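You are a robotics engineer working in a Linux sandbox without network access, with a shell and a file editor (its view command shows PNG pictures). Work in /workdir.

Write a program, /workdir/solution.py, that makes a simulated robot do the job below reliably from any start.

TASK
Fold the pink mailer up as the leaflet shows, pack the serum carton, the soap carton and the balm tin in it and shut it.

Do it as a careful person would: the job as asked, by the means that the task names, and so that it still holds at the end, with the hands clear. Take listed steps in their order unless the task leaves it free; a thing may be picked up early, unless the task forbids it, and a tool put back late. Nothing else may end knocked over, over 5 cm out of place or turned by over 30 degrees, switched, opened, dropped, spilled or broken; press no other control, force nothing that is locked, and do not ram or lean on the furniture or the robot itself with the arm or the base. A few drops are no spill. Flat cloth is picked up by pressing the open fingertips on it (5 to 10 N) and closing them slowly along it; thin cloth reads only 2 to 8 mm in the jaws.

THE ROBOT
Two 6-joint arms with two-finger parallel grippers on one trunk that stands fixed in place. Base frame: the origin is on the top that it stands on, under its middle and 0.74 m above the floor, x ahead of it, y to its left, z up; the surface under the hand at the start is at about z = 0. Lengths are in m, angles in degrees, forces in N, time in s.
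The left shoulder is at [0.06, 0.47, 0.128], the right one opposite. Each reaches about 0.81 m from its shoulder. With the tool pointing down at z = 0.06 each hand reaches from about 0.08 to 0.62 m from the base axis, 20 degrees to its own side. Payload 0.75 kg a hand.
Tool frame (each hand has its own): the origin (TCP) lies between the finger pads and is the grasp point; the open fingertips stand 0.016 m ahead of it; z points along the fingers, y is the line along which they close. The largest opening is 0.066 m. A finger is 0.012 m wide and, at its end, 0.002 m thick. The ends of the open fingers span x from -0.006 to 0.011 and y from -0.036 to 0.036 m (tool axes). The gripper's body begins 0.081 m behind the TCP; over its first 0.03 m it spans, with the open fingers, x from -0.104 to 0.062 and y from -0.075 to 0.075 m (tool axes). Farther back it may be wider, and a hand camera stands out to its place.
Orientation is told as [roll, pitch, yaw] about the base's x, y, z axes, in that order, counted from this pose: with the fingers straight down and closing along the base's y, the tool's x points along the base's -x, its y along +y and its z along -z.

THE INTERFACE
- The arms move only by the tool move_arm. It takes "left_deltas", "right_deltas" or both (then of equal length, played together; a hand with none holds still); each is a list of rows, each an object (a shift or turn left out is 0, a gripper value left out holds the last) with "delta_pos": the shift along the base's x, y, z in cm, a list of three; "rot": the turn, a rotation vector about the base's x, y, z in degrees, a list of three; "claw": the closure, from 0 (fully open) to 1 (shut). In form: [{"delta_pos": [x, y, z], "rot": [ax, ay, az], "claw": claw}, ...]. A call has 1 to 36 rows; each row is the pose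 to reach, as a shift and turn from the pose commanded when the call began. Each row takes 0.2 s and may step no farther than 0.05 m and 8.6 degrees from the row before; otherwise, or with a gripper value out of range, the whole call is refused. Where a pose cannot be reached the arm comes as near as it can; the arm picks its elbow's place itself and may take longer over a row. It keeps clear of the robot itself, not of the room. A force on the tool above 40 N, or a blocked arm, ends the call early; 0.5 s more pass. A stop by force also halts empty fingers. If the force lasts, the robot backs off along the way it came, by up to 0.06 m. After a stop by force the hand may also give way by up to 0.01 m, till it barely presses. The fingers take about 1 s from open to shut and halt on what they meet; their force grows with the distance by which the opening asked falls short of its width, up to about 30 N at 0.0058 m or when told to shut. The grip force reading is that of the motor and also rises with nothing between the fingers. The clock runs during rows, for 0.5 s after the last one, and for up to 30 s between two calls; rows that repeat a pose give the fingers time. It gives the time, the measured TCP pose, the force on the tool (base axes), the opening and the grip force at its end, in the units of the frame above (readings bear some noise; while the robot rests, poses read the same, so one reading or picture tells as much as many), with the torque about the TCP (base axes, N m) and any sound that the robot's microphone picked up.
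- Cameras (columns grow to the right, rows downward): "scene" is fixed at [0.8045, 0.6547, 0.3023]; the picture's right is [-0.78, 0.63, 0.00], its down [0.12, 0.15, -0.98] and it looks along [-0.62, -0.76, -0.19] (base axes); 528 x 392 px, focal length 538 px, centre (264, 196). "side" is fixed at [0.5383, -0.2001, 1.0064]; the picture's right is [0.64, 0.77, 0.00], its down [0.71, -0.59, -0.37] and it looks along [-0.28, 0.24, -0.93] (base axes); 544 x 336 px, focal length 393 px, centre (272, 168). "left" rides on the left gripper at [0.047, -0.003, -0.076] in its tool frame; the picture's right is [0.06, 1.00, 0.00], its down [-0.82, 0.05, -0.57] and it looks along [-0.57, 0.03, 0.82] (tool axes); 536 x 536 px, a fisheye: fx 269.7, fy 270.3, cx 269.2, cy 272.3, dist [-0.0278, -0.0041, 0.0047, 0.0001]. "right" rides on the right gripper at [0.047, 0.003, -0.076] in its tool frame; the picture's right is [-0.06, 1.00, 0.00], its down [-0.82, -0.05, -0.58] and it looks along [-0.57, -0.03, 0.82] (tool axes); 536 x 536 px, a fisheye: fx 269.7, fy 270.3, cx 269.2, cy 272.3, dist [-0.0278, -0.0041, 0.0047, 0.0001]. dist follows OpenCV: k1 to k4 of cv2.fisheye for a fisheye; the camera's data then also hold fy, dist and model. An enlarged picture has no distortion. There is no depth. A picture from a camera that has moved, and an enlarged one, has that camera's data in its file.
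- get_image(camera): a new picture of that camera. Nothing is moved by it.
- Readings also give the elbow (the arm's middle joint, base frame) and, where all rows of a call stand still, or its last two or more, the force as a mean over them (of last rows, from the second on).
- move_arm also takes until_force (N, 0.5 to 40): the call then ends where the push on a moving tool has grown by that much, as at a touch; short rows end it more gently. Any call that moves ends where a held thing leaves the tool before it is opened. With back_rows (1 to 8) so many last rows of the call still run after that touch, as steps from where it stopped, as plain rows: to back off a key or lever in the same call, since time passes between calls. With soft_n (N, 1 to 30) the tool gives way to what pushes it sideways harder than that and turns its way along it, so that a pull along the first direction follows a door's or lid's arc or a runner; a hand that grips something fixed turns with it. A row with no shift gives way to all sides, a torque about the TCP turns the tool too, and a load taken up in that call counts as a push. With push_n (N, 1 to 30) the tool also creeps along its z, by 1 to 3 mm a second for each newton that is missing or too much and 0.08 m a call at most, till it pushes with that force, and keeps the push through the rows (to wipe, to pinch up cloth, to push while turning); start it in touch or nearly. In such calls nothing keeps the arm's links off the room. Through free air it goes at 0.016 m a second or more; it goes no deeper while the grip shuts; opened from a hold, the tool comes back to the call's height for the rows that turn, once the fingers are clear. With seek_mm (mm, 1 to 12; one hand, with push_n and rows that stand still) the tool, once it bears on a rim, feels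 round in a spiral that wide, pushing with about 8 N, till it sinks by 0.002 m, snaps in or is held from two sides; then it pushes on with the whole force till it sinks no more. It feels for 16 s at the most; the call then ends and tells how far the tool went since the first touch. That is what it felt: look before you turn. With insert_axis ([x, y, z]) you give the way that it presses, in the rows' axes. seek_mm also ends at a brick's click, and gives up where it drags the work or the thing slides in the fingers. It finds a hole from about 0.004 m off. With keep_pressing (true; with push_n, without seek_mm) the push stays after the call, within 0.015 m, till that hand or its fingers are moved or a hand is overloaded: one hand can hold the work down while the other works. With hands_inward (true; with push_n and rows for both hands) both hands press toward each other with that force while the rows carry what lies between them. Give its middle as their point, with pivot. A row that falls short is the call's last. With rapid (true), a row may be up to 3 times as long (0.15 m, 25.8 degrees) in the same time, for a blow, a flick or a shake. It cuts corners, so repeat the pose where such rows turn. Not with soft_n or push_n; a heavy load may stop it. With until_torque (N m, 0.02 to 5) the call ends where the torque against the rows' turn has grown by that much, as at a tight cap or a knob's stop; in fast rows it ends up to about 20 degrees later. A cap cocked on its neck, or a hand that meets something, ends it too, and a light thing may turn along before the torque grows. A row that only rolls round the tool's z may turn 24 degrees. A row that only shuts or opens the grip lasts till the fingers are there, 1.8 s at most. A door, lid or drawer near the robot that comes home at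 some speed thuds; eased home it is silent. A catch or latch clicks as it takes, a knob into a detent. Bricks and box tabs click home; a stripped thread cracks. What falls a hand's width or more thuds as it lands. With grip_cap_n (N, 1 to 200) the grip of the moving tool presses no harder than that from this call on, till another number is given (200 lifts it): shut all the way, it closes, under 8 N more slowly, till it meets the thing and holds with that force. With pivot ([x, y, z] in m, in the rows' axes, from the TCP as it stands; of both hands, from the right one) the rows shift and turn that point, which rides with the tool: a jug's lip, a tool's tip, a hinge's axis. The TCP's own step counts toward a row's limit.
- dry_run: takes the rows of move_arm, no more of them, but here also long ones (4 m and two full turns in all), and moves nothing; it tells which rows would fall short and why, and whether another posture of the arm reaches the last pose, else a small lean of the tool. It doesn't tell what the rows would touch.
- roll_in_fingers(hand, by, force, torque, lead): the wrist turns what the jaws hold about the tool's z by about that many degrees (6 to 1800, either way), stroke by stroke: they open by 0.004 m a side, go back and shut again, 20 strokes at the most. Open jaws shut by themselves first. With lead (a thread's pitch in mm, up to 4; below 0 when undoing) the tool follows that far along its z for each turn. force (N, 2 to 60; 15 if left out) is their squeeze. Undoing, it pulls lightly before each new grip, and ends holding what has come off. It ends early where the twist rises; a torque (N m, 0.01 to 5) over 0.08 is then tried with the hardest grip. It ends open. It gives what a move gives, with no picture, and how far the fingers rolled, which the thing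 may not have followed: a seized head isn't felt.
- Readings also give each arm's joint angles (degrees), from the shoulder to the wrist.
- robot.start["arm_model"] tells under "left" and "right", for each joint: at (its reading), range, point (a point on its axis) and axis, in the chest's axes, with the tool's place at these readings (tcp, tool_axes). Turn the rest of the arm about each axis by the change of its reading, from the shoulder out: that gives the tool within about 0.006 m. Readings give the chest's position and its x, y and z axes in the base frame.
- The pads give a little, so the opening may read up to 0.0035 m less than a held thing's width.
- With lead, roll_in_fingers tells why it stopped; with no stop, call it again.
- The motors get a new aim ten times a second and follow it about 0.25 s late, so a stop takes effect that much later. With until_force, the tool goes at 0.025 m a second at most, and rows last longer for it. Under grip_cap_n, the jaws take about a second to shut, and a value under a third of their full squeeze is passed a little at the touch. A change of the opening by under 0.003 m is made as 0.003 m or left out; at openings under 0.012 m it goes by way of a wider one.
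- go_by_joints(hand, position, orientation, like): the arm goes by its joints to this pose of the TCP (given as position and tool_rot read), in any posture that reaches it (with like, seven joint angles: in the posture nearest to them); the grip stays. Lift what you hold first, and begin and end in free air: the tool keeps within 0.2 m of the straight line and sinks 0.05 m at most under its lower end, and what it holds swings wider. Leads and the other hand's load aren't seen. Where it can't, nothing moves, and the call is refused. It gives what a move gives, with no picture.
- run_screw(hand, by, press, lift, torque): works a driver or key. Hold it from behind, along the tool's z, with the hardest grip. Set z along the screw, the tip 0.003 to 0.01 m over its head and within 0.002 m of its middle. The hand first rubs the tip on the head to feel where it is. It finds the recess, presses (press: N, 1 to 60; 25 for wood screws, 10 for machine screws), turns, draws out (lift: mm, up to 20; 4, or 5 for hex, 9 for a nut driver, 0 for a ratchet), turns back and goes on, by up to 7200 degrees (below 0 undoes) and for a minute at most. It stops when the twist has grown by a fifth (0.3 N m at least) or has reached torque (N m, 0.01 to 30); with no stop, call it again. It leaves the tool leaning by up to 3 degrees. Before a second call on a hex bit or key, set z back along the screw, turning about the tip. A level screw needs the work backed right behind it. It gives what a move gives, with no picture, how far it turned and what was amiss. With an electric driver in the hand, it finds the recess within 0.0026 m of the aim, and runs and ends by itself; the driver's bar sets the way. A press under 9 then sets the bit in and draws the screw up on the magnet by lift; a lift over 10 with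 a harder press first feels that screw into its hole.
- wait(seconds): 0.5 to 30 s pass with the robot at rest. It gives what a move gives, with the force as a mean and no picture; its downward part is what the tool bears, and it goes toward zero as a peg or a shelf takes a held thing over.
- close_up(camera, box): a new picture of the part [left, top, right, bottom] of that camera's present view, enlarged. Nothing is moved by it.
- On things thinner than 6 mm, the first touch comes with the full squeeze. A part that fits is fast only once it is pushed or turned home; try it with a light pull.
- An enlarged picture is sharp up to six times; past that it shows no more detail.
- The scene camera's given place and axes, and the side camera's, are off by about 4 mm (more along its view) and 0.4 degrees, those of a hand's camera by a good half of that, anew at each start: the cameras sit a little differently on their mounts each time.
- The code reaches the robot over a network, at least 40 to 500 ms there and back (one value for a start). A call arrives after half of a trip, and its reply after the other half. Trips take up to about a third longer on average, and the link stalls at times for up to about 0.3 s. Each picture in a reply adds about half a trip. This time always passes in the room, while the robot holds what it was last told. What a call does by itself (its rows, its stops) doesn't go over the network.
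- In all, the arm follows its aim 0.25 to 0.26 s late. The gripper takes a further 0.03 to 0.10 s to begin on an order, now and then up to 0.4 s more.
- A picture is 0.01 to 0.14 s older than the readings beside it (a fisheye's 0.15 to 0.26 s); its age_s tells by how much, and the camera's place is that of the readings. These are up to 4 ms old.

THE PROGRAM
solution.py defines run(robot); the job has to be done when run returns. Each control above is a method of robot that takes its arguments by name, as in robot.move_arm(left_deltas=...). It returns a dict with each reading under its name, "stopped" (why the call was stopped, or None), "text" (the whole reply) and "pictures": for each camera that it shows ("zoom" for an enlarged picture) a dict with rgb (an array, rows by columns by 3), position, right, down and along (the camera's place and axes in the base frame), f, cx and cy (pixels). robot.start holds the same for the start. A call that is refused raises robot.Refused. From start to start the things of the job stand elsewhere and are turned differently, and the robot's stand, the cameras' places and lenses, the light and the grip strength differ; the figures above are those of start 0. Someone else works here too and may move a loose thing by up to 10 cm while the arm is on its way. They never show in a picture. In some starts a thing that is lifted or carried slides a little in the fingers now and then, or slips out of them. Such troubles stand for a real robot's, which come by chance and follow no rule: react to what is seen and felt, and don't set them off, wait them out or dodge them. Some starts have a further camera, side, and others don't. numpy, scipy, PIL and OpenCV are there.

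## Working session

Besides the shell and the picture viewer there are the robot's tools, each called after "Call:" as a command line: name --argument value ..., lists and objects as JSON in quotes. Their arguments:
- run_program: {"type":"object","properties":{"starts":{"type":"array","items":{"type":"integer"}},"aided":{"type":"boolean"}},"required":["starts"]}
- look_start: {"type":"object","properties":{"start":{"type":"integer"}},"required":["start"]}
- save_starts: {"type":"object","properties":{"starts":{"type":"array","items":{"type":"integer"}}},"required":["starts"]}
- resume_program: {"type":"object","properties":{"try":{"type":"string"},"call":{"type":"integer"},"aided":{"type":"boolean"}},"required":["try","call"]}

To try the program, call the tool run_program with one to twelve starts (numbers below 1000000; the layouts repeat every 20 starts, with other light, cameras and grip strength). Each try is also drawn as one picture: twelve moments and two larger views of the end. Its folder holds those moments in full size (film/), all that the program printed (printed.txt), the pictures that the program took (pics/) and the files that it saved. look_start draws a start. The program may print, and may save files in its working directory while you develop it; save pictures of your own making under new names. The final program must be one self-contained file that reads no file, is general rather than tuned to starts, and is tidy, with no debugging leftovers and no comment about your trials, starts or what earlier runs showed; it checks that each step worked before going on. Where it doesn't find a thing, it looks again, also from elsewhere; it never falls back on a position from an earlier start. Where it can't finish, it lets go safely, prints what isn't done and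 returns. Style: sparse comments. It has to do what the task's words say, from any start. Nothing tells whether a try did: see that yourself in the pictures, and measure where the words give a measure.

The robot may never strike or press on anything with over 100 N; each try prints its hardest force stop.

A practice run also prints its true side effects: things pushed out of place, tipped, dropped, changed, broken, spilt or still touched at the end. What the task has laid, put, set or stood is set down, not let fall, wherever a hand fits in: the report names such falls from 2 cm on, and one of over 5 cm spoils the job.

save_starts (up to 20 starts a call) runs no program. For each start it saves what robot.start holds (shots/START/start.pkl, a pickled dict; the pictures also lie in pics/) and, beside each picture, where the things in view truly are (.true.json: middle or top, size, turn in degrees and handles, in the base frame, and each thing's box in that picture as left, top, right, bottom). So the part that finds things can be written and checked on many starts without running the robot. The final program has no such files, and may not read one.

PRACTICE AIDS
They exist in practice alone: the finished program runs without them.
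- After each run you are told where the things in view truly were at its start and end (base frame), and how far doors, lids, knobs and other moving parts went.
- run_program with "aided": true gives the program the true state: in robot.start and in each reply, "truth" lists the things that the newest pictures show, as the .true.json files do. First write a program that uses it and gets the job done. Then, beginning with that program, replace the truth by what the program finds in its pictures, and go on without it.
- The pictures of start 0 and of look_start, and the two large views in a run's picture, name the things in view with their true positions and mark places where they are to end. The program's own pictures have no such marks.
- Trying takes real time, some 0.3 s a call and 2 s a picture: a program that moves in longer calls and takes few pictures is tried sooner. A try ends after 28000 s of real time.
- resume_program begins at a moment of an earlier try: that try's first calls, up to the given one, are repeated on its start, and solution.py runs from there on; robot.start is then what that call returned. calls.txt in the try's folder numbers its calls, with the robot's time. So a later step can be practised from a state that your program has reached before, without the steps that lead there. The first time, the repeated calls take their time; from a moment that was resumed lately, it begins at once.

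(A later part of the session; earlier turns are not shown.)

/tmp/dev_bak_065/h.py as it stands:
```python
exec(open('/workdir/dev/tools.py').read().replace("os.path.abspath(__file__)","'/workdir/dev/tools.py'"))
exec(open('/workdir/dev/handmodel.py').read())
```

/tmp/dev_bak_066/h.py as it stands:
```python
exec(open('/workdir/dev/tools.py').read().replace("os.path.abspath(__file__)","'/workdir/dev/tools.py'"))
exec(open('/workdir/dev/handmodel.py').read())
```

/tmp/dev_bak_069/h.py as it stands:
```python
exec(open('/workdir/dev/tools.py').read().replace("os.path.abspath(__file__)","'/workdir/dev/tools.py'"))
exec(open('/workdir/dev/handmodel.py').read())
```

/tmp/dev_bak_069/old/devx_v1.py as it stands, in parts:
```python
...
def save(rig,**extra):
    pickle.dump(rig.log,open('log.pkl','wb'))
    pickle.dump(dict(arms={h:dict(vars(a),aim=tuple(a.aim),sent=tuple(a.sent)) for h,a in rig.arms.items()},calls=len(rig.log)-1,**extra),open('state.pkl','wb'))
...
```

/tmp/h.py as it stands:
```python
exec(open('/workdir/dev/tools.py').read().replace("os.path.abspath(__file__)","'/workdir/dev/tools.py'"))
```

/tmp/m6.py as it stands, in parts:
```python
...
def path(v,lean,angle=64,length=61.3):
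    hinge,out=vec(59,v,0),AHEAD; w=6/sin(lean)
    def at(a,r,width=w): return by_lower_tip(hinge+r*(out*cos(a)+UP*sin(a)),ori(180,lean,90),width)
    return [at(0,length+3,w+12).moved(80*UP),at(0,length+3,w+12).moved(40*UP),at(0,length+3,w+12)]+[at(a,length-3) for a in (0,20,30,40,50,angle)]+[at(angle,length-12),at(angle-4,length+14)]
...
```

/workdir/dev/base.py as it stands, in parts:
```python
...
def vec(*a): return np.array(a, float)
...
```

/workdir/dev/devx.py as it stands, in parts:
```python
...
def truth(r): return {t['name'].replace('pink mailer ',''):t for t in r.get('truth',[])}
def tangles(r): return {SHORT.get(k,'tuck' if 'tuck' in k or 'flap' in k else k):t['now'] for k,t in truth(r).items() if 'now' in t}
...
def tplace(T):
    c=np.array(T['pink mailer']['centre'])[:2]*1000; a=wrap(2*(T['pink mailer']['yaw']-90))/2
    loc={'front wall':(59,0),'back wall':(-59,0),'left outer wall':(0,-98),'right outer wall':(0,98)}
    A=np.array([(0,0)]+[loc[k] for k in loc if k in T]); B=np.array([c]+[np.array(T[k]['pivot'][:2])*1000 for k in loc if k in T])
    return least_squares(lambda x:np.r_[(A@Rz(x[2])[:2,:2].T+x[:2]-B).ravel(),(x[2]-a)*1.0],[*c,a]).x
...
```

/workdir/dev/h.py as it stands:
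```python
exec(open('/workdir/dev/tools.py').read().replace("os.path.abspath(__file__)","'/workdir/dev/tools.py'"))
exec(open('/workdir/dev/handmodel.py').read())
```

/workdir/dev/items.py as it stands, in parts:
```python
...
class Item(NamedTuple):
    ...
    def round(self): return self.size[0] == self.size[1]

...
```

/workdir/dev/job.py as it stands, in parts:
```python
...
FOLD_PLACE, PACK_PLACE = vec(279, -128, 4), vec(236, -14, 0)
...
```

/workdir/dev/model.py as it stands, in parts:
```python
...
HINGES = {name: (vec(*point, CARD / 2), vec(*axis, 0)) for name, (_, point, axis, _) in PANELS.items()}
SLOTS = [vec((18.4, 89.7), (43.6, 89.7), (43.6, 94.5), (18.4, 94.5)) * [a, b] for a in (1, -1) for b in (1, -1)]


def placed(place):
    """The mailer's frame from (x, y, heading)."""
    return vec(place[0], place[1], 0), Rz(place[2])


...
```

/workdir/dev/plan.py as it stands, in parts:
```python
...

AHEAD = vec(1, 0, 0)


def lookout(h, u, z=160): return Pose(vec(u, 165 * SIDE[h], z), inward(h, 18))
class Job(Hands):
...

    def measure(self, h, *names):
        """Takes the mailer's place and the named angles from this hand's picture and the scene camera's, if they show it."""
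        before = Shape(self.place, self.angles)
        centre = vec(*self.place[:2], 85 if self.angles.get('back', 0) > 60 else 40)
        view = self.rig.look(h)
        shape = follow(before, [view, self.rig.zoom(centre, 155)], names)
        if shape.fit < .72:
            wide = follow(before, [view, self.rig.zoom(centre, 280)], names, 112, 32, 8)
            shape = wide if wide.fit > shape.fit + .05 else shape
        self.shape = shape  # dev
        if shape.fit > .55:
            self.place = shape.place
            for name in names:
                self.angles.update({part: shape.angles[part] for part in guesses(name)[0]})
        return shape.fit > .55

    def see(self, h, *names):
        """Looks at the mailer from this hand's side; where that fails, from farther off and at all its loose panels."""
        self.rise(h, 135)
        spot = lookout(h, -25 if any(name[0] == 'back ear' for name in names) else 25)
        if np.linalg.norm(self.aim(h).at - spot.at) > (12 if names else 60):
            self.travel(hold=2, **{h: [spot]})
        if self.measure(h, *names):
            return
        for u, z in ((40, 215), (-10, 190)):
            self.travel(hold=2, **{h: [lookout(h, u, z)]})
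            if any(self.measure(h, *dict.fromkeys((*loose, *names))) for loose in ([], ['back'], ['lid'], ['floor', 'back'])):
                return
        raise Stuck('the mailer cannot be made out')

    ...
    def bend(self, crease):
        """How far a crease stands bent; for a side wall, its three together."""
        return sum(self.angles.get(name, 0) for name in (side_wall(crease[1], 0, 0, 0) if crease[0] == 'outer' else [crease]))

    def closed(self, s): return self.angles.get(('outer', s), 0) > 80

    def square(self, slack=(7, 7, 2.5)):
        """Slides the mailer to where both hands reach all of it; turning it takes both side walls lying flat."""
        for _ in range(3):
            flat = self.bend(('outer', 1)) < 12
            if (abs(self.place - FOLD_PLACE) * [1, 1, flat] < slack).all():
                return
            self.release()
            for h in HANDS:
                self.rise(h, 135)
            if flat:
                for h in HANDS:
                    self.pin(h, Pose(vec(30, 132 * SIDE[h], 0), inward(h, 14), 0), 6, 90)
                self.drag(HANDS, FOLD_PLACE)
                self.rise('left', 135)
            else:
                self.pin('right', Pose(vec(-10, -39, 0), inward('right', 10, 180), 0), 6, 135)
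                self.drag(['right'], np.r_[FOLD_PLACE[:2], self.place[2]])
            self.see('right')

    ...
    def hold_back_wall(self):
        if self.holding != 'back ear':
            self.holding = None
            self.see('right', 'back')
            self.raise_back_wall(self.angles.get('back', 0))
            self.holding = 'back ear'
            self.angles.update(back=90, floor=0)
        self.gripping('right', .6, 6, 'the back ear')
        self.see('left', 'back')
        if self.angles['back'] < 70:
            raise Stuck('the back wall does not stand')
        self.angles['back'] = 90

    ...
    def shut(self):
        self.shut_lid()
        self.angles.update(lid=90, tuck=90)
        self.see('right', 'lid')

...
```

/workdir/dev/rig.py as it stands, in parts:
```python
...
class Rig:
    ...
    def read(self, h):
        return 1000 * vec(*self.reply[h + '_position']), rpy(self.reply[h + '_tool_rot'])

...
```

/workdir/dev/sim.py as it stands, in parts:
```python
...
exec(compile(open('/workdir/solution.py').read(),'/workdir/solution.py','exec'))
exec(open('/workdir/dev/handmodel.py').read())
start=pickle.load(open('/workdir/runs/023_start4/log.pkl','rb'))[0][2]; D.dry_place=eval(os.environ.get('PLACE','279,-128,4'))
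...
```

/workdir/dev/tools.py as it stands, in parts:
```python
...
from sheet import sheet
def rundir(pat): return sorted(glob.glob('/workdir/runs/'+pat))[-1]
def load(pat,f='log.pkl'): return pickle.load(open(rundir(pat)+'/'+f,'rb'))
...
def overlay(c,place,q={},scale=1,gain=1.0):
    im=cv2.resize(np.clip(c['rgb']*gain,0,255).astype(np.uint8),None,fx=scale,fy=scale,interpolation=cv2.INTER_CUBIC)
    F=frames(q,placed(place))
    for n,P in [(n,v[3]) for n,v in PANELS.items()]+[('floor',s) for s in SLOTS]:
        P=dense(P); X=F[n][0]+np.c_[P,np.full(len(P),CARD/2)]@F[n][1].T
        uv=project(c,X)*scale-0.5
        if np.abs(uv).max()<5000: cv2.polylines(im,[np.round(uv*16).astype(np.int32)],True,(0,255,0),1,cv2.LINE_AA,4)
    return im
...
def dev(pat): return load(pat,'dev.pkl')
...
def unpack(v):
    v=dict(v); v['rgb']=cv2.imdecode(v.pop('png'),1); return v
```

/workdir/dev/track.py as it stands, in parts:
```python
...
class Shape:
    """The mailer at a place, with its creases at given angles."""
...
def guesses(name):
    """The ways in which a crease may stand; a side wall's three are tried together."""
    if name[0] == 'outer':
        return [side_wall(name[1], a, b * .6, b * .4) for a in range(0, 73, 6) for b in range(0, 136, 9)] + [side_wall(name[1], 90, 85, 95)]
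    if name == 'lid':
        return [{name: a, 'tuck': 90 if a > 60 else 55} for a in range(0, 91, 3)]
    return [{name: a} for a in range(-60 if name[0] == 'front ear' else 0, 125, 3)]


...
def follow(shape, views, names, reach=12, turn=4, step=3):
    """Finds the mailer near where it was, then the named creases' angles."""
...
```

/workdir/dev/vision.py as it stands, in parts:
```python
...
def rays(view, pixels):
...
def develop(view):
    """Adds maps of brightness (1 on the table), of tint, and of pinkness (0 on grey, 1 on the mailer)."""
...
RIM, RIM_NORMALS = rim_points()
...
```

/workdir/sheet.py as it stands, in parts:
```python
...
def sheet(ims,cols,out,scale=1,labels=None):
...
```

```bash
cd /workdir; python3 - <<'E'
def sub(f,*pairs):
    s=open('dev/'+f).read()
    for a,b in pairs:
        assert s.count(a)==1,(f,a,s.count(a)); s=s.replace(a,b)
    open('dev/'+f,'w').write(s)
sub('model.py',("SLOTS = [vec((18.4, 89.7), (43.6, 89.7), (43.6, 94.5), (18.4, 94.5)) * [a, b] for a in (1, -1) for b in (1, -1)]\n",""))
sub('tools.py',("def rundir","SLOTS = [vec((18.4, 89.7), (43.6, 89.7), (43.6, 94.5), (18.4, 94.5)) * [a, b] for a in (1, -1) for b in (1, -1)]\ndef rundir"))
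sub('plan.py',
("""            wide = follow(before, [view, self.rig.zoom(centre, 280)], names, 112, 32, 8)
            shape = wide if wide.fit > shape.fit + .05 else shape
""","""            views = [view, self.rig.zoom(centre, 280)]
            moved = follow(before, views, names, 112, 32, 8)
            shape = moved if moved.fit > shape.fit + .05 else shape
            more = tuple(dict.fromkeys(self.loose() + names))
            swung = follow(before, views, more)
            if swung.fit > shape.fit + .1:
                shape, names = swung, more
"""),
("""    def measure(self, h, *names):
""","""    def loose(self):
        \"\"\"What may have swung since it was last seen: the lid, or the back wall, whose weight then tips the floor up.\"\"\"
        return ('lid',) if self.closed(1) else ('floor', 'back') if self.angles.get('back', 0) > 10 else ()

    def measure(self, h, *names):
"""),
("""where that fails, from farther off and at all its loose panels.""","""where that fails, from other places."""),
("""            if any(self.measure(h, *dict.fromkeys((*loose, *names))) for loose in ([], ['back'], ['lid'], ['floor', 'back'])):
""","""            if self.measure(h, *names):
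"""))
E
cat > /tmp/s81.py <<'E'
exec(open('/workdir/dev/h.py').read())
class R:
    def __init__(s,V): s.V=V
    def look(s,h): return s.V[0]
    def zoom(s,c,half): return s.V[1] if half<200 else s.V[-1]
for f in sorted(glob.glob('runs/06[79]_start*')):
    d=dev(os.path.basename(f)); n=0
    for L in d['looks']:
        if L['tag']=='mailer' and len(L['views'])==3 and n<5:
            n+=1; j=Job(R([develop(unpack(v)) for v in L['views']]),L['place']); j.angles=dict(L['angles']); t=time.time(); j.measure(L['hand'],*L['names'])
            print(f[-7:],L['call'],L['step'],L['names'],'old %.2f new %.2f'%(L['fit'],j.shape.fit),j.place-L['got'][0],{k:round(j.angles.get(k,0)) for k in ('floor','back','lid')},'%.1fs'%(time.time()-t))
E
python3 /tmp/s81.py; python3 dev/sim.py 2>&1 | grep -E "clear|body|dry|Error|Stuck"
```

```text
start60 333 pack_balm () old 0.70 new 0.70 [0. 0. 0.] {'floor': 0, 'back': 92, 'lid': 0} 0.6s
start61 233 close_side_left (('outer', 1),) old 0.79 new 0.79 [0. 0. 0.] {'floor': 0, 'back': 92, 'lid': 0} 1.7s
start62 336 pack_balm () old 0.70 new 0.70 [0. 0. 0.] {'floor': 0, 'back': 92, 'lid': 0} 0.7s
start63 396 pack_balm () old 0.71 new 0.71 [0. 0. 0.] {'floor': 0, 'back': 91, 'lid': 0} 0.7s
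start64 242 close_side_left (('outer', 1),) old 0.69 new 0.69 [0. 0. 0.] {'floor': 0, 'back': 93, 'lid': 0} 1.7s
start64 348 pack_balm () old 0.59 new 0.81 [-2.1  6.2  0.1] {'floor': 0, 'back': 93, 'lid': 7} 0.6s
start64 377 pack_soap () old 0.69 new 0.69 [0. 0. 0.] {'floor': 0, 'back': 93, 'lid': 0} 0.6s
start64 404 pack_serum () old 0.77 new 0.77 [0. 0. 0.] {'floor': 0, 'back': 93, 'lid': 0} 0.6s
start65 360 pack_balm () old 0.71 new 0.71 [0. 0. 0.] {'floor': 0, 'back': 92, 'lid': 0} 0.6s
start66 229 close_side_left (('outer', 1),) old 0.79 new 0.79 [0. 0. 0.] {'floor': 0, 'back': 92, 'lid': 0} 1.8s
start66 288 crease_side_right (('outer', -1),) old 0.94 new 0.94 [0. 0. 0.] {'floor': 0, 'back': 92, 'lid': 0} 1.7s
start66 303 close_side_right (('outer', -1),) old 0.75 new 0.75 [0. 0. 0.] {'floor': 0, 'back': 92, 'lid': 0} 1.6s
start66 352 pack_balm () old 0.72 new 0.72 [0. 0. 0.] {'floor': 0, 'back': 92, 'lid': 0} 0.6s
start67 402 pack_balm () old 0.70 new 0.70 [0. 0. 0.] {'floor': 0, 'back': 92, 'lid': 0} 0.7s
start67 454 pack_serum () old 0.78 new 0.78 [0. 0. 0.] {'floor': 0, 'back': 92, 'lid': 0} 0.7s
start67 533 shut ('lid',) old 0.67 new 0.67 [0. 0. 0.] {'floor': 0, 'back': 92, 'lid': 5} 0.7s
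start67 551 shut ('lid',) old 0.72 new 0.72 [0. 0. 0.] {'floor': 0, 'back': 92, 'lid': 3} 0.7s
start67 558 shut ('lid',) old 0.65 new 0.65 [0. 0. 0.] {'floor': 0, 'back': 92, 'lid': 3} 0.7s
start69 369 pack_balm () old 0.73 new 0.73 [0. 0. 0.] {'floor': 0, 'back': 92, 'lid': 0} 0.7s
start70 433 pack_serum () old 0.74 new 0.74 [0. 0. 0.] {'floor': 0, 'back': 91, 'lid': 0} 0.6s
start71 434 pack_balm () old 0.71 new 0.71 [0. 0. 0.] {'floor': 0, 'back': 92, 'lid': 0} 0.7s
start72 390 pack_balm () old 0.80 new 0.80 [0. 0. 0.] {'floor': 0, 'back': 91, 'lid': 0} 0.7s
start75 283 close_side_left ('back',) old 0.81 new 0.81 [0. 0. 0.] {'floor': 0, 'back': 80, 'lid': 0} 1.0s
start75 290 close_side_left ('back',) old 0.40 new 0.86 [ 1.6  0.7 -0.7] {'floor': 13, 'back': 13, 'lid': 0} 1.1s
start75 294 close_side_left ('back',) old 0.52 new 0.86 [ 0.8  1.5 -0.6] {'floor': 13, 'back': 13, 'lid': 0} 1.1s
start75 297 close_side_left ('back',) old 0.52 new 0.87 [ 0.7  1.5 -0.6] {'floor': 13, 'back': 13, 'lid': 0} 1.0s
start75 300 close_side_left ('lid', 'back') old 0.51 new 0.89 [ 2.4  2.8 -1.2] {'floor': 13, 'back': 27, 'lid': 87} 1.2s
start76 369 pack_balm () old 0.72 new 0.72 [0. 0. 0.] {'floor': 0, 'back': 92, 'lid': 0} 0.7s
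start77 370 pack_balm () old 0.70 new 0.70 [0. 0. 0.] {'floor': 0, 'back': 92, 'lid': 0} 0.7s
start78 385 pack_balm () old 0.72 new 0.72 [0. 0. 0.] {'floor': 0, 'back': 92, 'lid': 0} 0.7s
start79 448 pack_balm () old 0.77 new 0.77 [0. 0. 0.] {'floor': 0, 'back': 92, 'lid': 0} 0.6s
! 25 hold_beside/hold/rise left body at z 8
! 64 fold hands clear by 13 at row 20
! 65 fold hands clear by 15 at row 0
! 147 crease_front_ear hands clear by 15 at row 2
dry ok 276 calls 620 s
```

```bash
cd /workdir; cat dev/sim.py; python3 dev/sim.py 2>&1 | head -40
```

```text
# offline dry run of solution.py against an ideal robot: catches exceptions, reach and hand-to-hand clearance
import sys,pickle,os,io,contextlib
os.makedirs('/tmp/dry',exist_ok=True); os.chdir('/tmp/dry')
exec(compile(open('/workdir/solution.py').read(),'/workdir/solution.py','exec'))
exec(open('/workdir/dev/handmodel.py').read())
start=pickle.load(open('/workdir/runs/023_start4/log.pkl','rb'))[0][2]; D.dry_place=eval(os.environ.get('PLACE','279,-128,4'))
if 'STATES' in globals(): STATES=STATES[:1]; STATE=STATES[0]
OVER=True; WHERE=[]
class Ideal:
    class Refused(Exception): pass
    def __init__(s):
        s.plan={}; s.done=0; s.start=start; s.n=0; s.t=0; s.rig=None; s.key=None; s.tree=None
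        s.cmd={h:(1000*vec(*start[h+'_position']),rpy(start[h+'_tool_rot'])) for h in HANDS}; s.w={h:66. for h in HANDS}
        if 'STATE' in globals():
            s.cmd={h:STATE['arms'][h]['sent'][:2] for h in HANDS}; s.w={h:STATE['arms'][h]['sent'][2] for h in HANDS}; s.start=s.reply()
    def reply(s):
        r=dict(start,t=s.t,stopped=None,text='')
        for h in HANDS:
            p,R=s.cmd[h]
            if s.rig:
                q=ik(h,p,R); a=s.rig.arms[h]; sag,band=droop(h,q,a.aim.push); p,R=fk(h,q+sag-a.way*band*.9-a.trim)
            r[h+'_position']=list(p/1000); r[h+'_tool_rot']=list(Rotation.from_matrix(R@DOWN).as_euler('xyz',degrees=True)); r[h+'_grip_width']=s.w[h]/1000
        return r
    def move_arm(s,left_deltas=None,right_deltas=None,**k):
        s.n+=1; base=dict(s.cmd); worst=(99,0); near={}; low={}; items={}
        job=JOB[0] if JOB else None; key=job and (tuple(job.angles.items()),tuple(job.place))
        if job and key!=s.key: s.key=key; X,s.names=panel_points(job.angles,job.place); s.tree=cKDTree(X) if len(X) else None
        for i in range(len(left_deltas or right_deltas)):
            for h,d in (('left',left_deltas),('right',right_deltas)):
                if d: s.cmd[h]=(base[h][0]+10*vec(*d[i]['delta_pos']),rv(d[i]['rot'])@base[h][1]); s.w[h]=66*(1-d[i]['claw'])
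            s.t+=.2
            true={}
            for h in HANDS:
                q=ik(h,*s.cmd[h]); a=s.rig.arms[h]; push=(s.plan[h][s.done+i].push if h in s.plan and s.done+i<len(s.plan[h]) else a.aim.push)
                true[h]=fk(h,q+droop(h,q,push)[0]+a.offset); true[h]=(true[h][0]-a.low*UP,true[h][1])
            worst=min(worst,(clearance({h:Pose(p+R@TIP,R,s.w[h]) for h,(p,R) in true.items()}),i))
            for h,(p,R) in true.items():
                P=hand_points(h,Pose(p+R@TIP,R,s.w[h])); body=((P-p-R@TIP)@R[:,2]<-70)
                m=(P[:,1]>138)&(P[:,0]>160)&(P[:,0]<385)
                if m.any() and 'pack' not in WHERE and D.step[:6] not in('fold_t','fold_w','shut'): items[h]=min(items.get(h,99),P[m,2].min())
                low[h]=min(low.get(h,99),P[body,2].min())
                if s.tree is not None and (left_deltas if h=='left' else right_deltas):
                    d,k=s.tree.query(P,distance_upper_bound=30); a=d.argmin()
                    if d[a]<near.get(h,(5,))[0]: near[h]=(d[a],sname(s.names[k[a]]),i,(P[a]-p-R@TIP)@R)
        s.done+=i+1
        for h,v in near.items(): print('!',s.n,'/'.join(WHERE[-3:]),h,'%.0f from %s row %d at'%v[:3],v[3].round(),file=sys.stderr)
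        for h,v in low.items():
            if v<8: print('!',s.n,'/'.join(WHERE[-3:]),h,'body at z %.0f'%v,file=sys.stderr)
        for h,v in items.items():
            if v<48: print('!',s.n,'/'.join(WHERE[-3:]),h,'over the items at z %.0f'%v,file=sys.stderr)
        s.t+=.5
        if worst[0]<15: print('!',s.n,'/'.join(WHERE[-3:]),'hands clear by %.0f at row %d'%worst,file=sys.stderr)
        return s.reply()
    def go_by_joints(s,hand,position,orientation): s.n+=1; s.cmd[hand]=(1000*vec(*position),rpy(orientation)); return s.reply()
    def wait(s,seconds): s.n+=1; s.t+=seconds; return s.reply()
    def get_image(s,camera): s.n+=1; return s.reply()
    def close_up(s,camera,box): s.n+=1; r=s.reply(); r['pictures']={'zoom':r['pictures'][camera]}; return r
_i=Rig.__init__
def _init(self,robot): _i(self,robot); robot.rig=self
Rig.__init__=_init
JOB=[]
_h=Hands.__init__
def _hinit(self,*a): _h(self,*a); JOB[:]=[self]
Hands.__init__=_hinit
_g=Rig.go
def _go(self,step=25.,turn=6.,hold=0,lead=.9,**paths):
    self.robot.plan=divided(paths,{h:self.arms[h].aim for h in paths},step,turn); self.robot.done=0
    r=_g(self,step,turn,hold,lead,**paths); self.robot.plan={}; return r
Rig.go=_go
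DRY=True
_c=Rig.call
def _cc(self,name,**a):
    WHERE[:]=[f.name for f in traceback.extract_stack() if f.filename.endswith('solution.py') and f.name not in('<lambda>','send','go','<module>','run','dev_run','until','against','do','_chunked')][1:]
    return _c(self,name,**a)
Rig.call=_cc
R=Ideal()
with contextlib.redirect_stdout(io.StringIO()): run(R)
print('\ndry ok',R.n,'calls',round(R.t),'s')

== square

== lift_front

== fold_front
! 20 fold right 0 from front row 3 at [-16.   2. -24.]
! 22 fold right 1 from front row 0 at [-16.  75. -96.]

== lift_back_ear_right
! 25 hold_beside/hold/rise left body at z 8

== fold_back_ear_right
! 42 fold right 2 from baea- row 4 at [ -7. -23.  -4.]

== lift_back_ear_left

== fold_back_ear_left
! 64 fold left 1 from baea+ row 4 at [ 5. 25.  0.]
! 64 fold hands clear by 13 at row 20
! 65 fold hands clear by 15 at row 0

== fold_front_ear_left
! 74 sweep_front_ear left 1 from frea+ row 8 at [ 12. -12. -20.]
! 77 crease_front_ear left 3 from frea+ row 5 at [ 10.  35. -16.]
! 78 crease_front_ear left 1 from front row 2 at [ 14.  -3. -28.]

== lift_side_left

== crease_side_left
! 94 raise_side left over the items at z 21
! 95 raise_side/along_side left 1 from in+ row 2 at [ 13.  22. -24.]
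! 95 raise_side/along_side left over the items at z 31

== close_side_left
! 108 hold_back_wall/raise_back_wall right 1 from baea- row 0 at [-7.  4. -4.]
! 109 hold_back_wall/raise_back_wall right 0 from baea- row 1 at [-7.  4. -4.]
! 112 roll_side left 1 from in+ row 3 at [-12. -35. -16.]
! 113 roll_side left 1 from ou+ row 1 at [-12.  35. -16.]
! 114 roll_side left 1 from in+ row 1 at [ 19.  32. -44.]
```

```bash
cd /workdir; ./mk ''; python3 dev/sim.py 2>&1 | grep -E "clear|body|dry|Error|Stuck|lift"; cat > /tmp/s82.py <<'E'
exec(open('/workdir/dev/h.py').read())
d=dev('069_start75'); ims=[]
L=[L for L in d['looks'] if L['tag']=='mailer' and L['call']==290][0]
V=[develop(unpack(v)) for v in L['views']]
for views in (V[:2],V[::2]):
    s=follow(Shape(L['place'],L['angles']),views,('floor','back')); print(s.fit,s.angles['back'],s.angles['floor'],s.found,s.rims)
    ims+=[overlay(v,s.place,s.angles,gain=1.3) for v in views]
sheet(ims,2,'/workdir/v/a.png',1)
E
python3 /tmp/s82.py
```

```text
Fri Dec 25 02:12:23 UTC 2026
== lift_front
! 18 hold_behind_front/hold/rise left body at z -12
== lift_back_ear_right
! 30 hold_beside/hold/rise left body at z 3
== lift_back_ear_left
! 69 fold hands clear by 13 at row 20
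! 70 fold hands clear by 15 at row 0
== lift_side_left
! 152 crease_front_ear hands clear by 15 at row 3
== lift_side_right
! 162 lift left 1 from ou+ row 0 at [ 2.  0. -4.]
! 163 lift left 1 from ou+ row 17 at [ -8.   3. -32.]
! 164 lift left 1 from ou+ row 0 at [ 2.  0. -4.]
dry ok 281 calls 625 s
0.8703170028818443 25.882235693517515 13.300974641120757 [187, 115] [194, 153]
0.8631578947368421 12.982186673209087 13.106342213042314 [175, 153] [197, 183]
```

View /workdir/v/a.png

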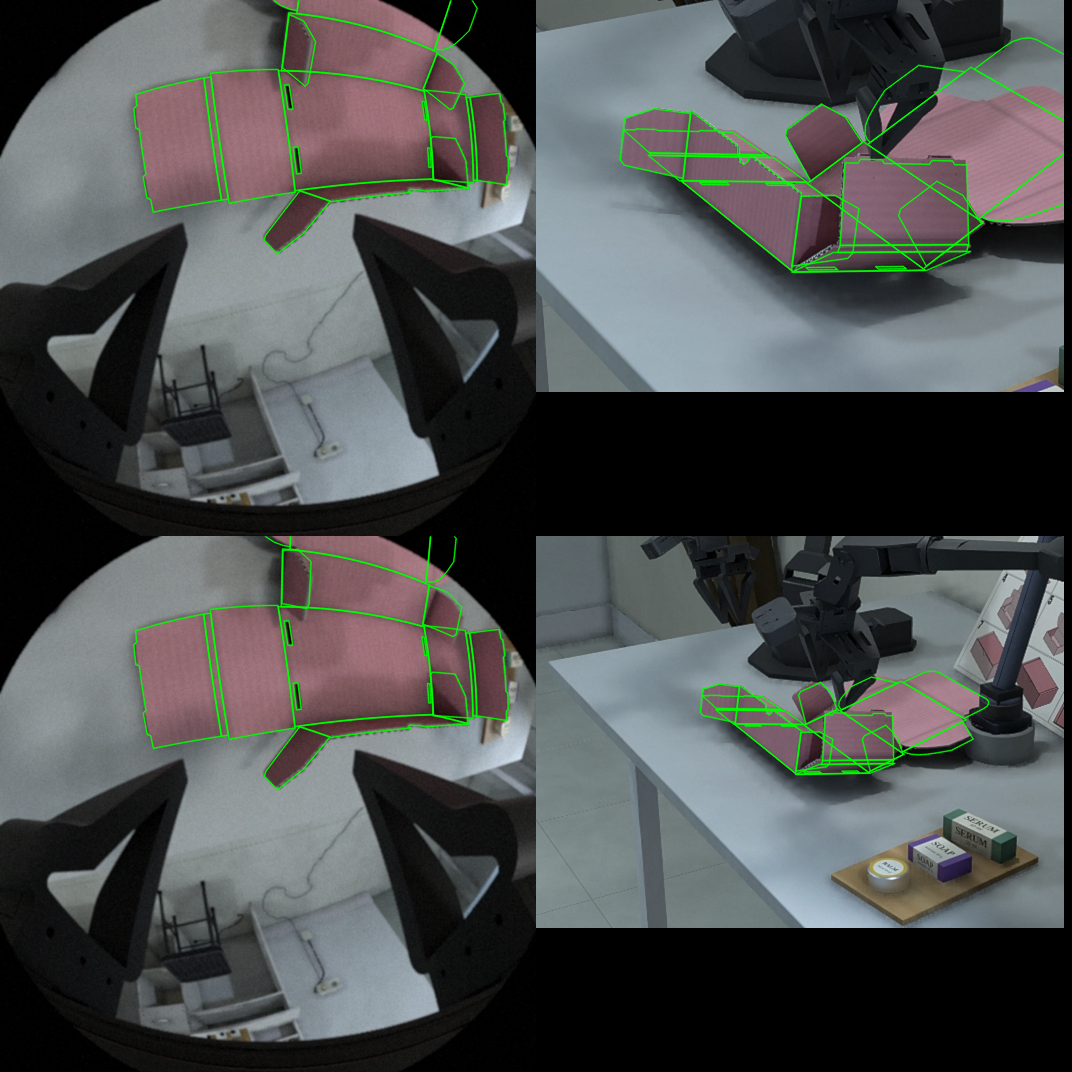

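```bash
cd /workdir; ls runs/069_start75; grep -il "lid" runs/069_start75/*.* ; python3 - <<'E'
exec(open('/workdir/dev/h.py').read())
d=dev('069_start75')
print([(i,tangles(e['reply']).get('lid')) for i,e in enumerate(d['log']) if 'lid' in tangles(e['reply'])][-30:])
for f in sorted(glob.glob('runs/06[79]_start*')):
    d=dev(os.path.basename(f)); M=d['marks']
    if 'fold_tuck' in M: print(f[-7:],[ [tangles(e['reply'])['lid'] for e in d['log'][M[a]['calls']:M[b]['calls']] if 'lid' in tangles(e['reply'])][-1:] for a,b in (('close_side_left','bring_box'),('bring_box','fold_tuck'),('fold_tuck','fold_wing_right'),('fold_wing_right','shut'))])
E
```

```text
calls.txt
dev.pkl
film
film.png
pics
printed.txt
solution.py
runs/069_start75/dev.pkl
runs/069_start75/solution.py
[(207, 0.1), (208, 0.1), (209, 0.1), (210, 0.1), (211, 0.1), (212, 0.1), (213, 0.1), (214, 0.1), (215, 0.1), (216, 0.1), (217, 0.1), (218, 0.1), (219, 0.1), (220, 0.1), (221, 0.1), (222, 0.1), (223, 0.1), (224, 0.1), (225, 0.1), (226, 0.1), (235, 0.0), (236, 0.0), (237, 0.0), (238, 0.0), (250, 0.0), (251, 0.0), (252, 0.0), (272, -0.0), (273, -0.0), (274, -0.0)]
start60 [[-0.5], [-0.5], [-0.9], [0.7]]
start61 [[-0.6], [-0.6], [1.0], [-0.4]]
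start62 [[-0.1], [-0.1], [0.7], [1.3]]
start63 [[-0.4], [-0.4], [0.5], [-0.8]]
start64 [[-0.4], [-0.4], [1.2], [-0.8]]
start65 [[0.0], [0.0], [1.3], [1.6]]
start66 [[-0.3], [-0.3], [1.1], [1.4]]
start67 [[-0.0], [-0.2], [1.4], [1.1]]
start69 [[-0.2], [-0.2], [0.7], [0.5]]
start70 [[-0.1], [-0.1], [0.5], [-0.6]]
start71 [[-0.1], [-0.1], [0.9], [0.5]]
start72 [[-0.2], [-0.2], [-0.1], [-0.1]]
start73 [[-0.0], [-0.0], [-1.5], [0.2]]
start74 [[-1.9], [-1.9], [-1.3], [-2.1]]
start76 [[0.0], [-0.0], [1.6], [-0.8]]
start77 [[-0.1], [-0.1], [0.4], [-0.5]]
start79 [[-0.3], [-0.3], [2.7], [0.3]]
```

```bash
cd /workdir; python3 - <<'E'
def sub(f,*pairs):
    s=open('dev/'+f).read()
    for a,b in pairs:
        assert s.count(a)==1,(f,a,s.count(a)); s=s.replace(a,b)
    open('dev/'+f,'w').write(s)
sub('track.py',
("""    if name == 'lid':
        return [{name: a, 'tuck': 90 if a > 60 else 55} for a in range(0, 91, 3)]
    return [{name: a} for a in range(-60 if name[0] == 'front ear' else 0, 125, 3)]
""","""    least, most = (-24, 90) if name == 'lid' else (-60, 123) if name[0] == 'front ear' else (0, 123)
    return [{name: a} for a in range(least, most + 1, 3)]
"""))
sub('plan.py',
("""        \"\"\"What may have swung since it was last seen: the lid, or the back wall, whose weight then tips the floor up.\"\"\"
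        return ('lid',) if self.closed(1) else ('floor', 'back') if self.angles.get('back', 0) > 10 else ()
""","""        \"\"\"A raised back wall that no side wall holds springs back, and the lid's weight then tips the floor up.\"\"\"
        return ('floor', 'back', 'lid') if self.angles.get('back', 0) > 10 and not self.closed(1) else ()
"""),
("""            more = tuple(dict.fromkeys(self.loose() + names))
            swung = follow(before, views, more)
            if swung.fit > shape.fit + .1:
                shape, names = swung, more
""","""            if self.loose():
                more = tuple(dict.fromkeys(self.loose() + names))
                swung = follow(before, views, more)
                shape, names = (swung, more) if swung.fit > shape.fit + .1 else (shape, names)
"""),
("self.see('right', 'back')\n            self.raise","self.see('right', *self.loose())\n            self.raise"),
("self.angles.update(lid=90, tuck=90)","self.angles['lid'] = 90"))
E
python3 /tmp/s81.py | grep -E "start75|shut"; python3 dev/story.py 067_start67 | tail -4; ./tr "'067_start67',519,560" | cut -c1-220
```

```text
start67 533 shut ('lid',) old 0.67 new 0.67 [ 0.1 -0.4  0.1] {'floor': 0, 'back': 92, 'lid': 5} 0.5s
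start67 551 shut ('lid',) old 0.72 new 0.71 [0.1 0.1 0. ] {'floor': 0, 'back': 92, 'lid': 3} 0.5s
start67 558 shut ('lid',) old 0.65 new 0.65 [-0.   0.1  0. ] {'floor': 0, 'back': 92, 'lid': 3} 0.5s
start75 283 close_side_left ('back',) old 0.81 new 0.94 [-0.7 -1.6  0.3] {'floor': -1, 'back': 91, 'lid': -18} 1.1s
start75 290 close_side_left ('back',) old 0.40 new 0.95 [ 1.7  1.  -0.8] {'floor': 13, 'back': 26, 'lid': -18} 1.2s
start75 294 close_side_left ('back',) old 0.52 new 0.95 [ 0.8  1.5 -0.6] {'floor': 13, 'back': 27, 'lid': -18} 1.2s
start75 297 close_side_left ('back',) old 0.52 new 0.94 [ 0.5  1.6 -0.5] {'floor': 13, 'back': 26, 'lid': -18} 1.2s
start75 300 close_side_left ('lid', 'back') old 0.51 new 0.95 [ 1.   1.7 -0.7] {'floor': 13, 'back': 26, 'lid': -18} 1.3s
fold_tuck              467 479 f0.97 tuck 58/57 
fold_wing_right        479 488 f0.94 wi- 95/92 
fold_wing_left         493 511 f0.89 wi+ 91/93 
shut                   516 533 f0.67 lid 5/9 | 551 f0.72 lid 3/5 | 558 f0.65 lid 3/5 | 561 f0.73 lid 3/5 524:STOP(shut_lid/both,in row 12 (right hand): the force on ) LETGO 542:STOP(shut_lid/both,in row 12 (right hand): the force on ) LETGO
519 shut/shut_lid/settle:279 |L [-68 33 46] d[0.7 0.8 1.2] F[0 2 1] P[0 0 0] w0.0 |R [-68 14 199] d[-0.6 -0.6 -0.9] F[1 0 -1] P[0 0 0] w46.9
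520 shut/shut_lid/settle:279 |L [-69 31 45] d[-0.3 -0.7 -0.5] F[0 2 1] P[0 0 0] w0.0 |R [-68 16 202] d[-0.7 1.1 1.5] F[0 0 -1] P[0 0 0] w46.9
521 shut/shut_lid/both:1149 |L [-63 30 45] d[-0.4 -1.8 0.2] F[-1 -1 0] P[1 0 0] w0.0 |R [-49 15 166] d[-1.7 -0. 3.3] F[2 1 5] P[-1 0 -5] w34.7 tuck=102
522 shut/shut_lid/both:1149 |L [-55 33 46] d[7.9 1.1 1.3] F[0 0 0] P[3 0 0] w0.0 |R [11 23 88] d[-23.4 7.7 2.4] F[-4 -4 5] P[-4 0 -3] w37.6 M[40.2 -0.8 2. ] lid=23 tuck=126 back=91
523 shut/shut_lid/both:1149 |L [-60 32 45] d[2.9 0.2 -0.3] F[-1 0 0] P[0 0 0] w0.0 |R [47 16 83] d[-2. 0.8 0.4] F[0 2 4] P[1 0 -4] w66.0 M[62.4 -9. -6.3] lid=18 tuck=106
524 shut/shut_lid/both:1149 |L [-60 32 45] d[2.8 0.1 -0.1] F[-1 0 -1] P[0 0 0] w0.0 |R [46 22 96] d[-11.6 7.3 32.2] F[0 0 3] P[0 0 -9] w66.0 M[66.6 -12.1 -8.8] lid=2 tuck=111 STOP stopped in row 12 (right hand): the forc
525 let_go:1494 |L [-60 31 49] d[0.1 -1.1 3.9] F[0 0 -2] P[0 0 0] w15.8 M[67.1 -12.4 -8.7]
526 let_go:1495 |L [-107 76 146] d[-0.7 -3.4 6.4] F[0 0 -1] P[0 0 0] w15.8 M[67.3 -12.4 -9. ]
527 let_go:1494 |R [45 23 96] d[-0.1 0.3 0.3] F[-1 -1 -1] P[0 0 0] w65.7 M[67.3 -12.4 -9. ]
528 let_go:1495 |R [48 5 174] d[1.6 3.8 11.2] F[0 0 -1] P[0 0 0] w65.3 M[67.3 -12.8 -9.6] tuck=73 lid=6 back=90 in-=69
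529 see/jump:199 M[67.3 -12.8 -9.6]
530 see:1197 |R [24 -164 160] d[-0.7 1. -0. ] F[2 2 1] P[0 0 0] w65.3 M[65.8 -14.2 -8.4] to-=49 ou-=54 lid=9
532    see [307.8 -28.3  -9.7] 
533    see [307.8 -28.3  -9.7] 
534 shut/shut_lid/jump:199
535 shut/shut_lid:1152 |L [-70 33 44] d[-1.3 0.5 -0.7] F[-1 3 1] P[0 0 0] w0.0 |R [-68 16 203] d[-0.5 0.7 2.5] F[-1 1 1] P[0 0 0] w45.5
536 shut/shut_lid/settle:279 |L [-68 31 46] d[0.8 -1.1 1. ] F[0 2 1] P[0 0 0] w0.0 |R [-66 15 200] d[1. 0.4 -0.5] F[0 0 1] P[0 0 0] w45.5
537 shut/shut_lid/settle:279 |L [-69 31 44] d[0. -1. -0.6] F[1 -2 -2] P[0 0 0] w0.0 |R [-66 14 197] d[1. -0.8 -2.9] F[1 3 1] P[0 0 0] w45.5
538 shut/shut_lid/settle:279 |L [-69 33 43] d[-0.4 0.6 -2.2] F[1 -1 -2] P[0 0 0] w0.0 |R [-67 14 201] d[0.6 -0.9 0.6] F[0 -2 -1] P[0 0 0] w45.5
539 shut/shut_lid/both:1149 |L [-63 32 45] d[0.1 -0.2 -0.3] F[-1 1 -1] P[1 0 0] w0.0 |R [-43 14 163] d[3.6 -1.1 0.2] F[2 2 6] P[-1 0 -5] w35.0 tuck=112 lid=10
540 shut/shut_lid/both:1149 |L [-54 36 46] d[8.8 4.1 1.5] F[-1 0 -1] P[3 0 0] w0.0 |R [12 22 88] d[-22.1 7.4 2.4] F[-4 -4 7] P[-4 0 -3] w38.0 M[46.7 -3.2 1.8] lid=21 tuck=125
541 shut/shut_lid/both:1149 |L [-60 33 46] d[3.3 0.6 1.3] F[0 0 -1] P[0 0 0] w0.0 |R [49 14 83] d[-0.7 -1.1 0.4] F[0 2 5] P[1 0 -4] w66.0 M[65.3 -15.9 -5.4] lid=15 tuck=110
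542 shut/shut_lid/both:1149 |L [-60 33 47] d[3.4 0.7 2. ] F[1 -1 1] P[0 0 0] w0.0 |R [44 23 96] d[-13.4 7.8 32.6] F[-1 0 2] P[0 0 -9] w66.0 M[68.7 -16.4 -6.8] lid=-2 tuck=113 to+=82 STOP stopped in row 12 (right hand): t
543 let_go:1494 |L [-59 30 50] d[0.3 -2.4 2.7] F[-1 0 -1] P[0 0 0] w15.8 M[69.1 -16.7 -6.9]
544 let_go:1495 |L [-111 71 148] d[0.1 -3.9 8.1] F[0 -1 -2] P[0 0 0] w15.8 M[69.1 -16.9 -6.9]
545 let_go:1494 |R [44 22 97] d[0.4 0.1 0.2] F[0 -2 1] P[0 0 0] w66.0 M[69.7 -17.4 -7.2]
546 let_go:1495 |R [48 5 177] d[2.6 3.8 14.3] F[0 1 0] P[0 0 0] w66.0 M[69.7 -17.1 -7.4] tuck=76 lid=4
547 see/jump:199 M[69.7 -17.1 -7.5]
548 see:1197 |R [25 -163 161] d[0.3 2. 0.5] F[2 2 1] P[0 0 0] w66.0 M[68.6 -18.5 -7.2] frea-=92
550    see [375.5 -47.2 -16.7] 
551    see [375.5 -47.2 -16.7] 
552 shut/shut_lid/jump:199
553 let_go:1494 |L [-190 57 149] d[-0.7 -1.1 1. ] F[1 0 0] P[0 0 0] w32.0
554 let_go:1495 |L [-246 95 169] d[-0.4 0.4 -0.9] F[1 -3 -1] P[0 0 0] w32.0
555 see:1197 |R [25 -166 160] d[-0.2 -0.9 -0.1] F[-2 -2 0] P[0 0 0] w66.0
557    see [375.3 -46.9 -16.4] 
558    see [375.3 -46.9 -16.4] 
560    see [375.3 -46.9 -16.4] 
```

```bash
cd /workdir; python3 - <<'E'
exec(open('/workdir/dev/h.py').read())
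def gap(place): p,R=placed(place); return np.linalg.norm((p+RIM@R.T)[:,:2],axis=1).min()
print('FOLD',gap(FOLD_PLACE))
for f in sorted(glob.glob('runs/06[79]_start*')):
    d=dev(os.path.basename(f)); M=d['marks']; out=[]; K={}
    marks={M[k]['calls']:k for k in ('square','lift_front','fold_front','lift_back_ear_right','fold_front_ear_left','close_side_left') if k in M}
    for i,e in enumerate(d['log'],1):
        T=truth(e['reply'])
        if 'pink mailer' in T: pl=tplace(T)
        if i in marks: out.append('%s %.0f'%(pl.round().astype(int),gap(pl)))
    print(f[-7:],' | '.join(out))
E
ls start0/pics
```

```text
FOLD 59.26087227714593
start60 [ 252 -110   13] 29 | [ 278 -129    6] 57 | [ 277 -131    5] 57 | [ 277 -131    5] 57 | [ 277 -130    5] 57 | [ 276 -131    5] 56
start61 [ 293 -135   -7] 32 | [ 287 -122    2] 52 | [ 285 -123    1] 49 | [ 285 -123    1] 49 | [ 284 -124    1] 50 | [ 285 -126    1] 48
start62 [ 265 -106   -3] 8 | [ 278 -128    2] 56 | [ 278 -129    2] 56 | [ 278 -129    2] 56 | [ 277 -128    2] 55 | [ 277 -129    2] 55
start63 [ 247 -126   15] 46 | [ 277 -128    6] 56 | [ 266 -130    3] 48 | [ 266 -130    3] 48 | [ 266 -129    3] 48 | [ 265 -131    3] 48
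start64 [ 277 -128    3] 58 | [ 284 -129    4] 64 | [ 283 -131    3] 64 | [ 283 -131    3] 64 | [ 283 -132    3] 65 | [ 283 -132    3] 65
start65 [ 256 -114  -15] 13 | [ 282 -126    4] 62 | [ 277 -127    2] 56 | [ 277 -127    2] 56 | [ 277 -127    2] 56 | [ 276 -129    2] 58
start66 [290 -96 -10] 14 | [ 284 -123    3] 56 | [ 284 -124    3] 56 | [ 284 -124    3] 55 | [ 283 -123    2] 53 | [ 283 -124    2] 53
start67 [ 250 -119    5] 28 | [ 272 -130    4] 52 | [ 271 -131    4] 52 | [ 271 -131    4] 52 | [ 271 -130    4] 52 | [ 270 -131    4] 51
start68 [ 251 -116  -23] 13 | [ 279 -126    3] 57
start69 [ 249 -119   13] 35 | [ 276 -130    6] 55 | [ 274 -132    5] 55 | [ 274 -132    5] 55 | [ 274 -131    5] 55 | [ 273 -133    5] 54
start70 [ 253 -120  -23] 10 | [ 280 -126    3] 59 | [ 277 -128    1] 52 | [ 277 -128    1] 52 | [ 276 -127    2] 53 | [ 275 -129    1] 54
start71 [ 248 -105    5] 23 | [ 278 -125    4] 57 | [ 265 -122    0] 41 | [ 265 -122    0] 41 | [ 264 -123    0] 42 | [ 264 -125    0] 44
start72 [ 264 -121   15] 51 | [ 271 -130    6] 51 | [ 264 -129    4] 45 | [ 264 -129    4] 45 | [ 264 -129    4] 45 | [ 264 -131    4] 45
start73 [ 250 -125   -6] 15 | [ 274 -124    2] 52 | [ 270 -129    2] 52 | [ 270 -129    2] 52 | [ 269 -130    2] 52 | [ 269 -131    2] 52
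start74 [ 264 -130  -19] 3 | [ 283 -129    1] 54 | [ 280 -131    0] 49 | [ 280 -130    0] 49 | [ 280 -128    0] 47 | [ 279 -129    0] 48
start75 [ 273 -129   -8] 13 | [ 276 -128    2] 56 | [ 260 -126   -2] 34 | [ 260 -126   -2] 34 | [ 260 -127   -2] 35 | [ 260 -129   -3] 34
start76 [ 266 -124   33] 106 | [ 275 -128    5] 55 | [ 272 -129    3] 53 | [ 272 -130    3] 53 | [ 272 -131    3] 54 | [ 272 -132    3] 54
start77 [ 279 -105  -19] 9 | [ 276 -129    2] 56 | [ 275 -130    1] 54 | [ 274 -130    1] 54 | [ 274 -130    1] 55 | [ 274 -131    1] 55
start78 [ 272 -110   29] 88 | [ 279 -131    5] 59 | [ 276 -133    4] 58 | [ 276 -133    4] 58 | [ 275 -131    4] 56 | [ 275 -133    4] 57
start79 [279 -87  33] 88 | [ 281 -133    4] 62 | [ 266 -130    1] 50 | [ 266 -129    1] 49 | [ 281 -130    3] 62 | [ 280 -133    3] 62
000_left.json
000_left.png
000_right.json
000_right.png
000_scene.json
000_scene.png
000_side.json
000_side.png
```

View /workdir/start0/pics/000_side.png

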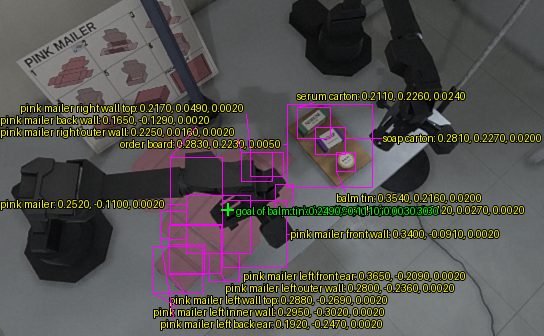

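```bash
cd /workdir; python3 - <<'E'
exec(open('/workdir/dev/h.py').read())
d=dev('069_start75')
L=[L for L in d['looks'] if L['tag']=='mailer' and L['call']==283][0]
v=unpack(L['views'][2])
def ground(px,z=0):
    r=rays(v,vec(*px)); return v['position']+r*(z-v['position'][2])/r[2]
a=ground((463,257)); print(a, ground((429,244)),ground((497,244)))
im=cv2.resize(np.clip(v['rgb'][100:300,350:528]*1.8,0,255).astype(np.uint8),None,fx=4,fy=4,interpolation=cv2.INTER_CUBIC)
Image.fromarray(im).save('v/a.png')
E
```

```text
[27.  34.3  0. ] [ 44.5 -26.2   0. ] [-42.   23.1   0. ]
```

View /workdir/v/a.png

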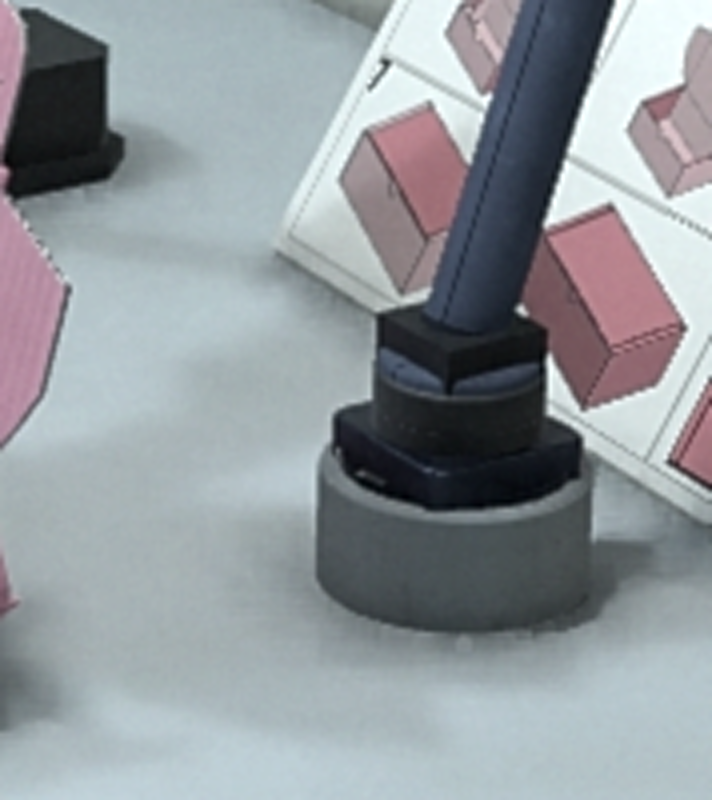

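```bash
cd /workdir; python3 - <<'E'
def sub(f,*pairs):
    s=open('dev/'+f).read()
    for a,b in pairs:
        assert s.count(a)==1,(f,a,s.count(a)); s=s.replace(a,b)
    open('dev/'+f,'w').write(s)
sub('plan.py',
("""to where both hands reach all of it; turning it takes both side walls lying flat.\"\"\"
        for _ in range(3):
            flat = self.bend(('outer', 1)) < 12
            if (abs(self.place - FOLD_PLACE) * [1, 1, flat] < slack).all():
""","""to where both hands reach all of it and the trunk's foot is not over it.\"\"\"
        for _ in range(3):
            (p, R), flat = placed(self.place), self.bend(('outer', 1)) < 12
            free = np.linalg.norm(p + RIM @ R.T, axis=1).min() > FOOT or self.angles.get('back', 0) > 10
            if free and (abs(self.place - FOLD_PLACE) * [1, 1, flat] < slack).all():
"""),
("AHEAD = vec(1, 0, 0)\n","AHEAD = vec(1, 0, 0)\nFOOT = 47.   # the radius of the trunk's foot\n"))
E
./mk 'last="fold_front"'; python3 dev/sim.py 2>&1 | grep -E "clear|dry|Error|Stuck"
```

```text
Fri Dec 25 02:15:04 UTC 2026
dry ok 29 calls 72 s
```

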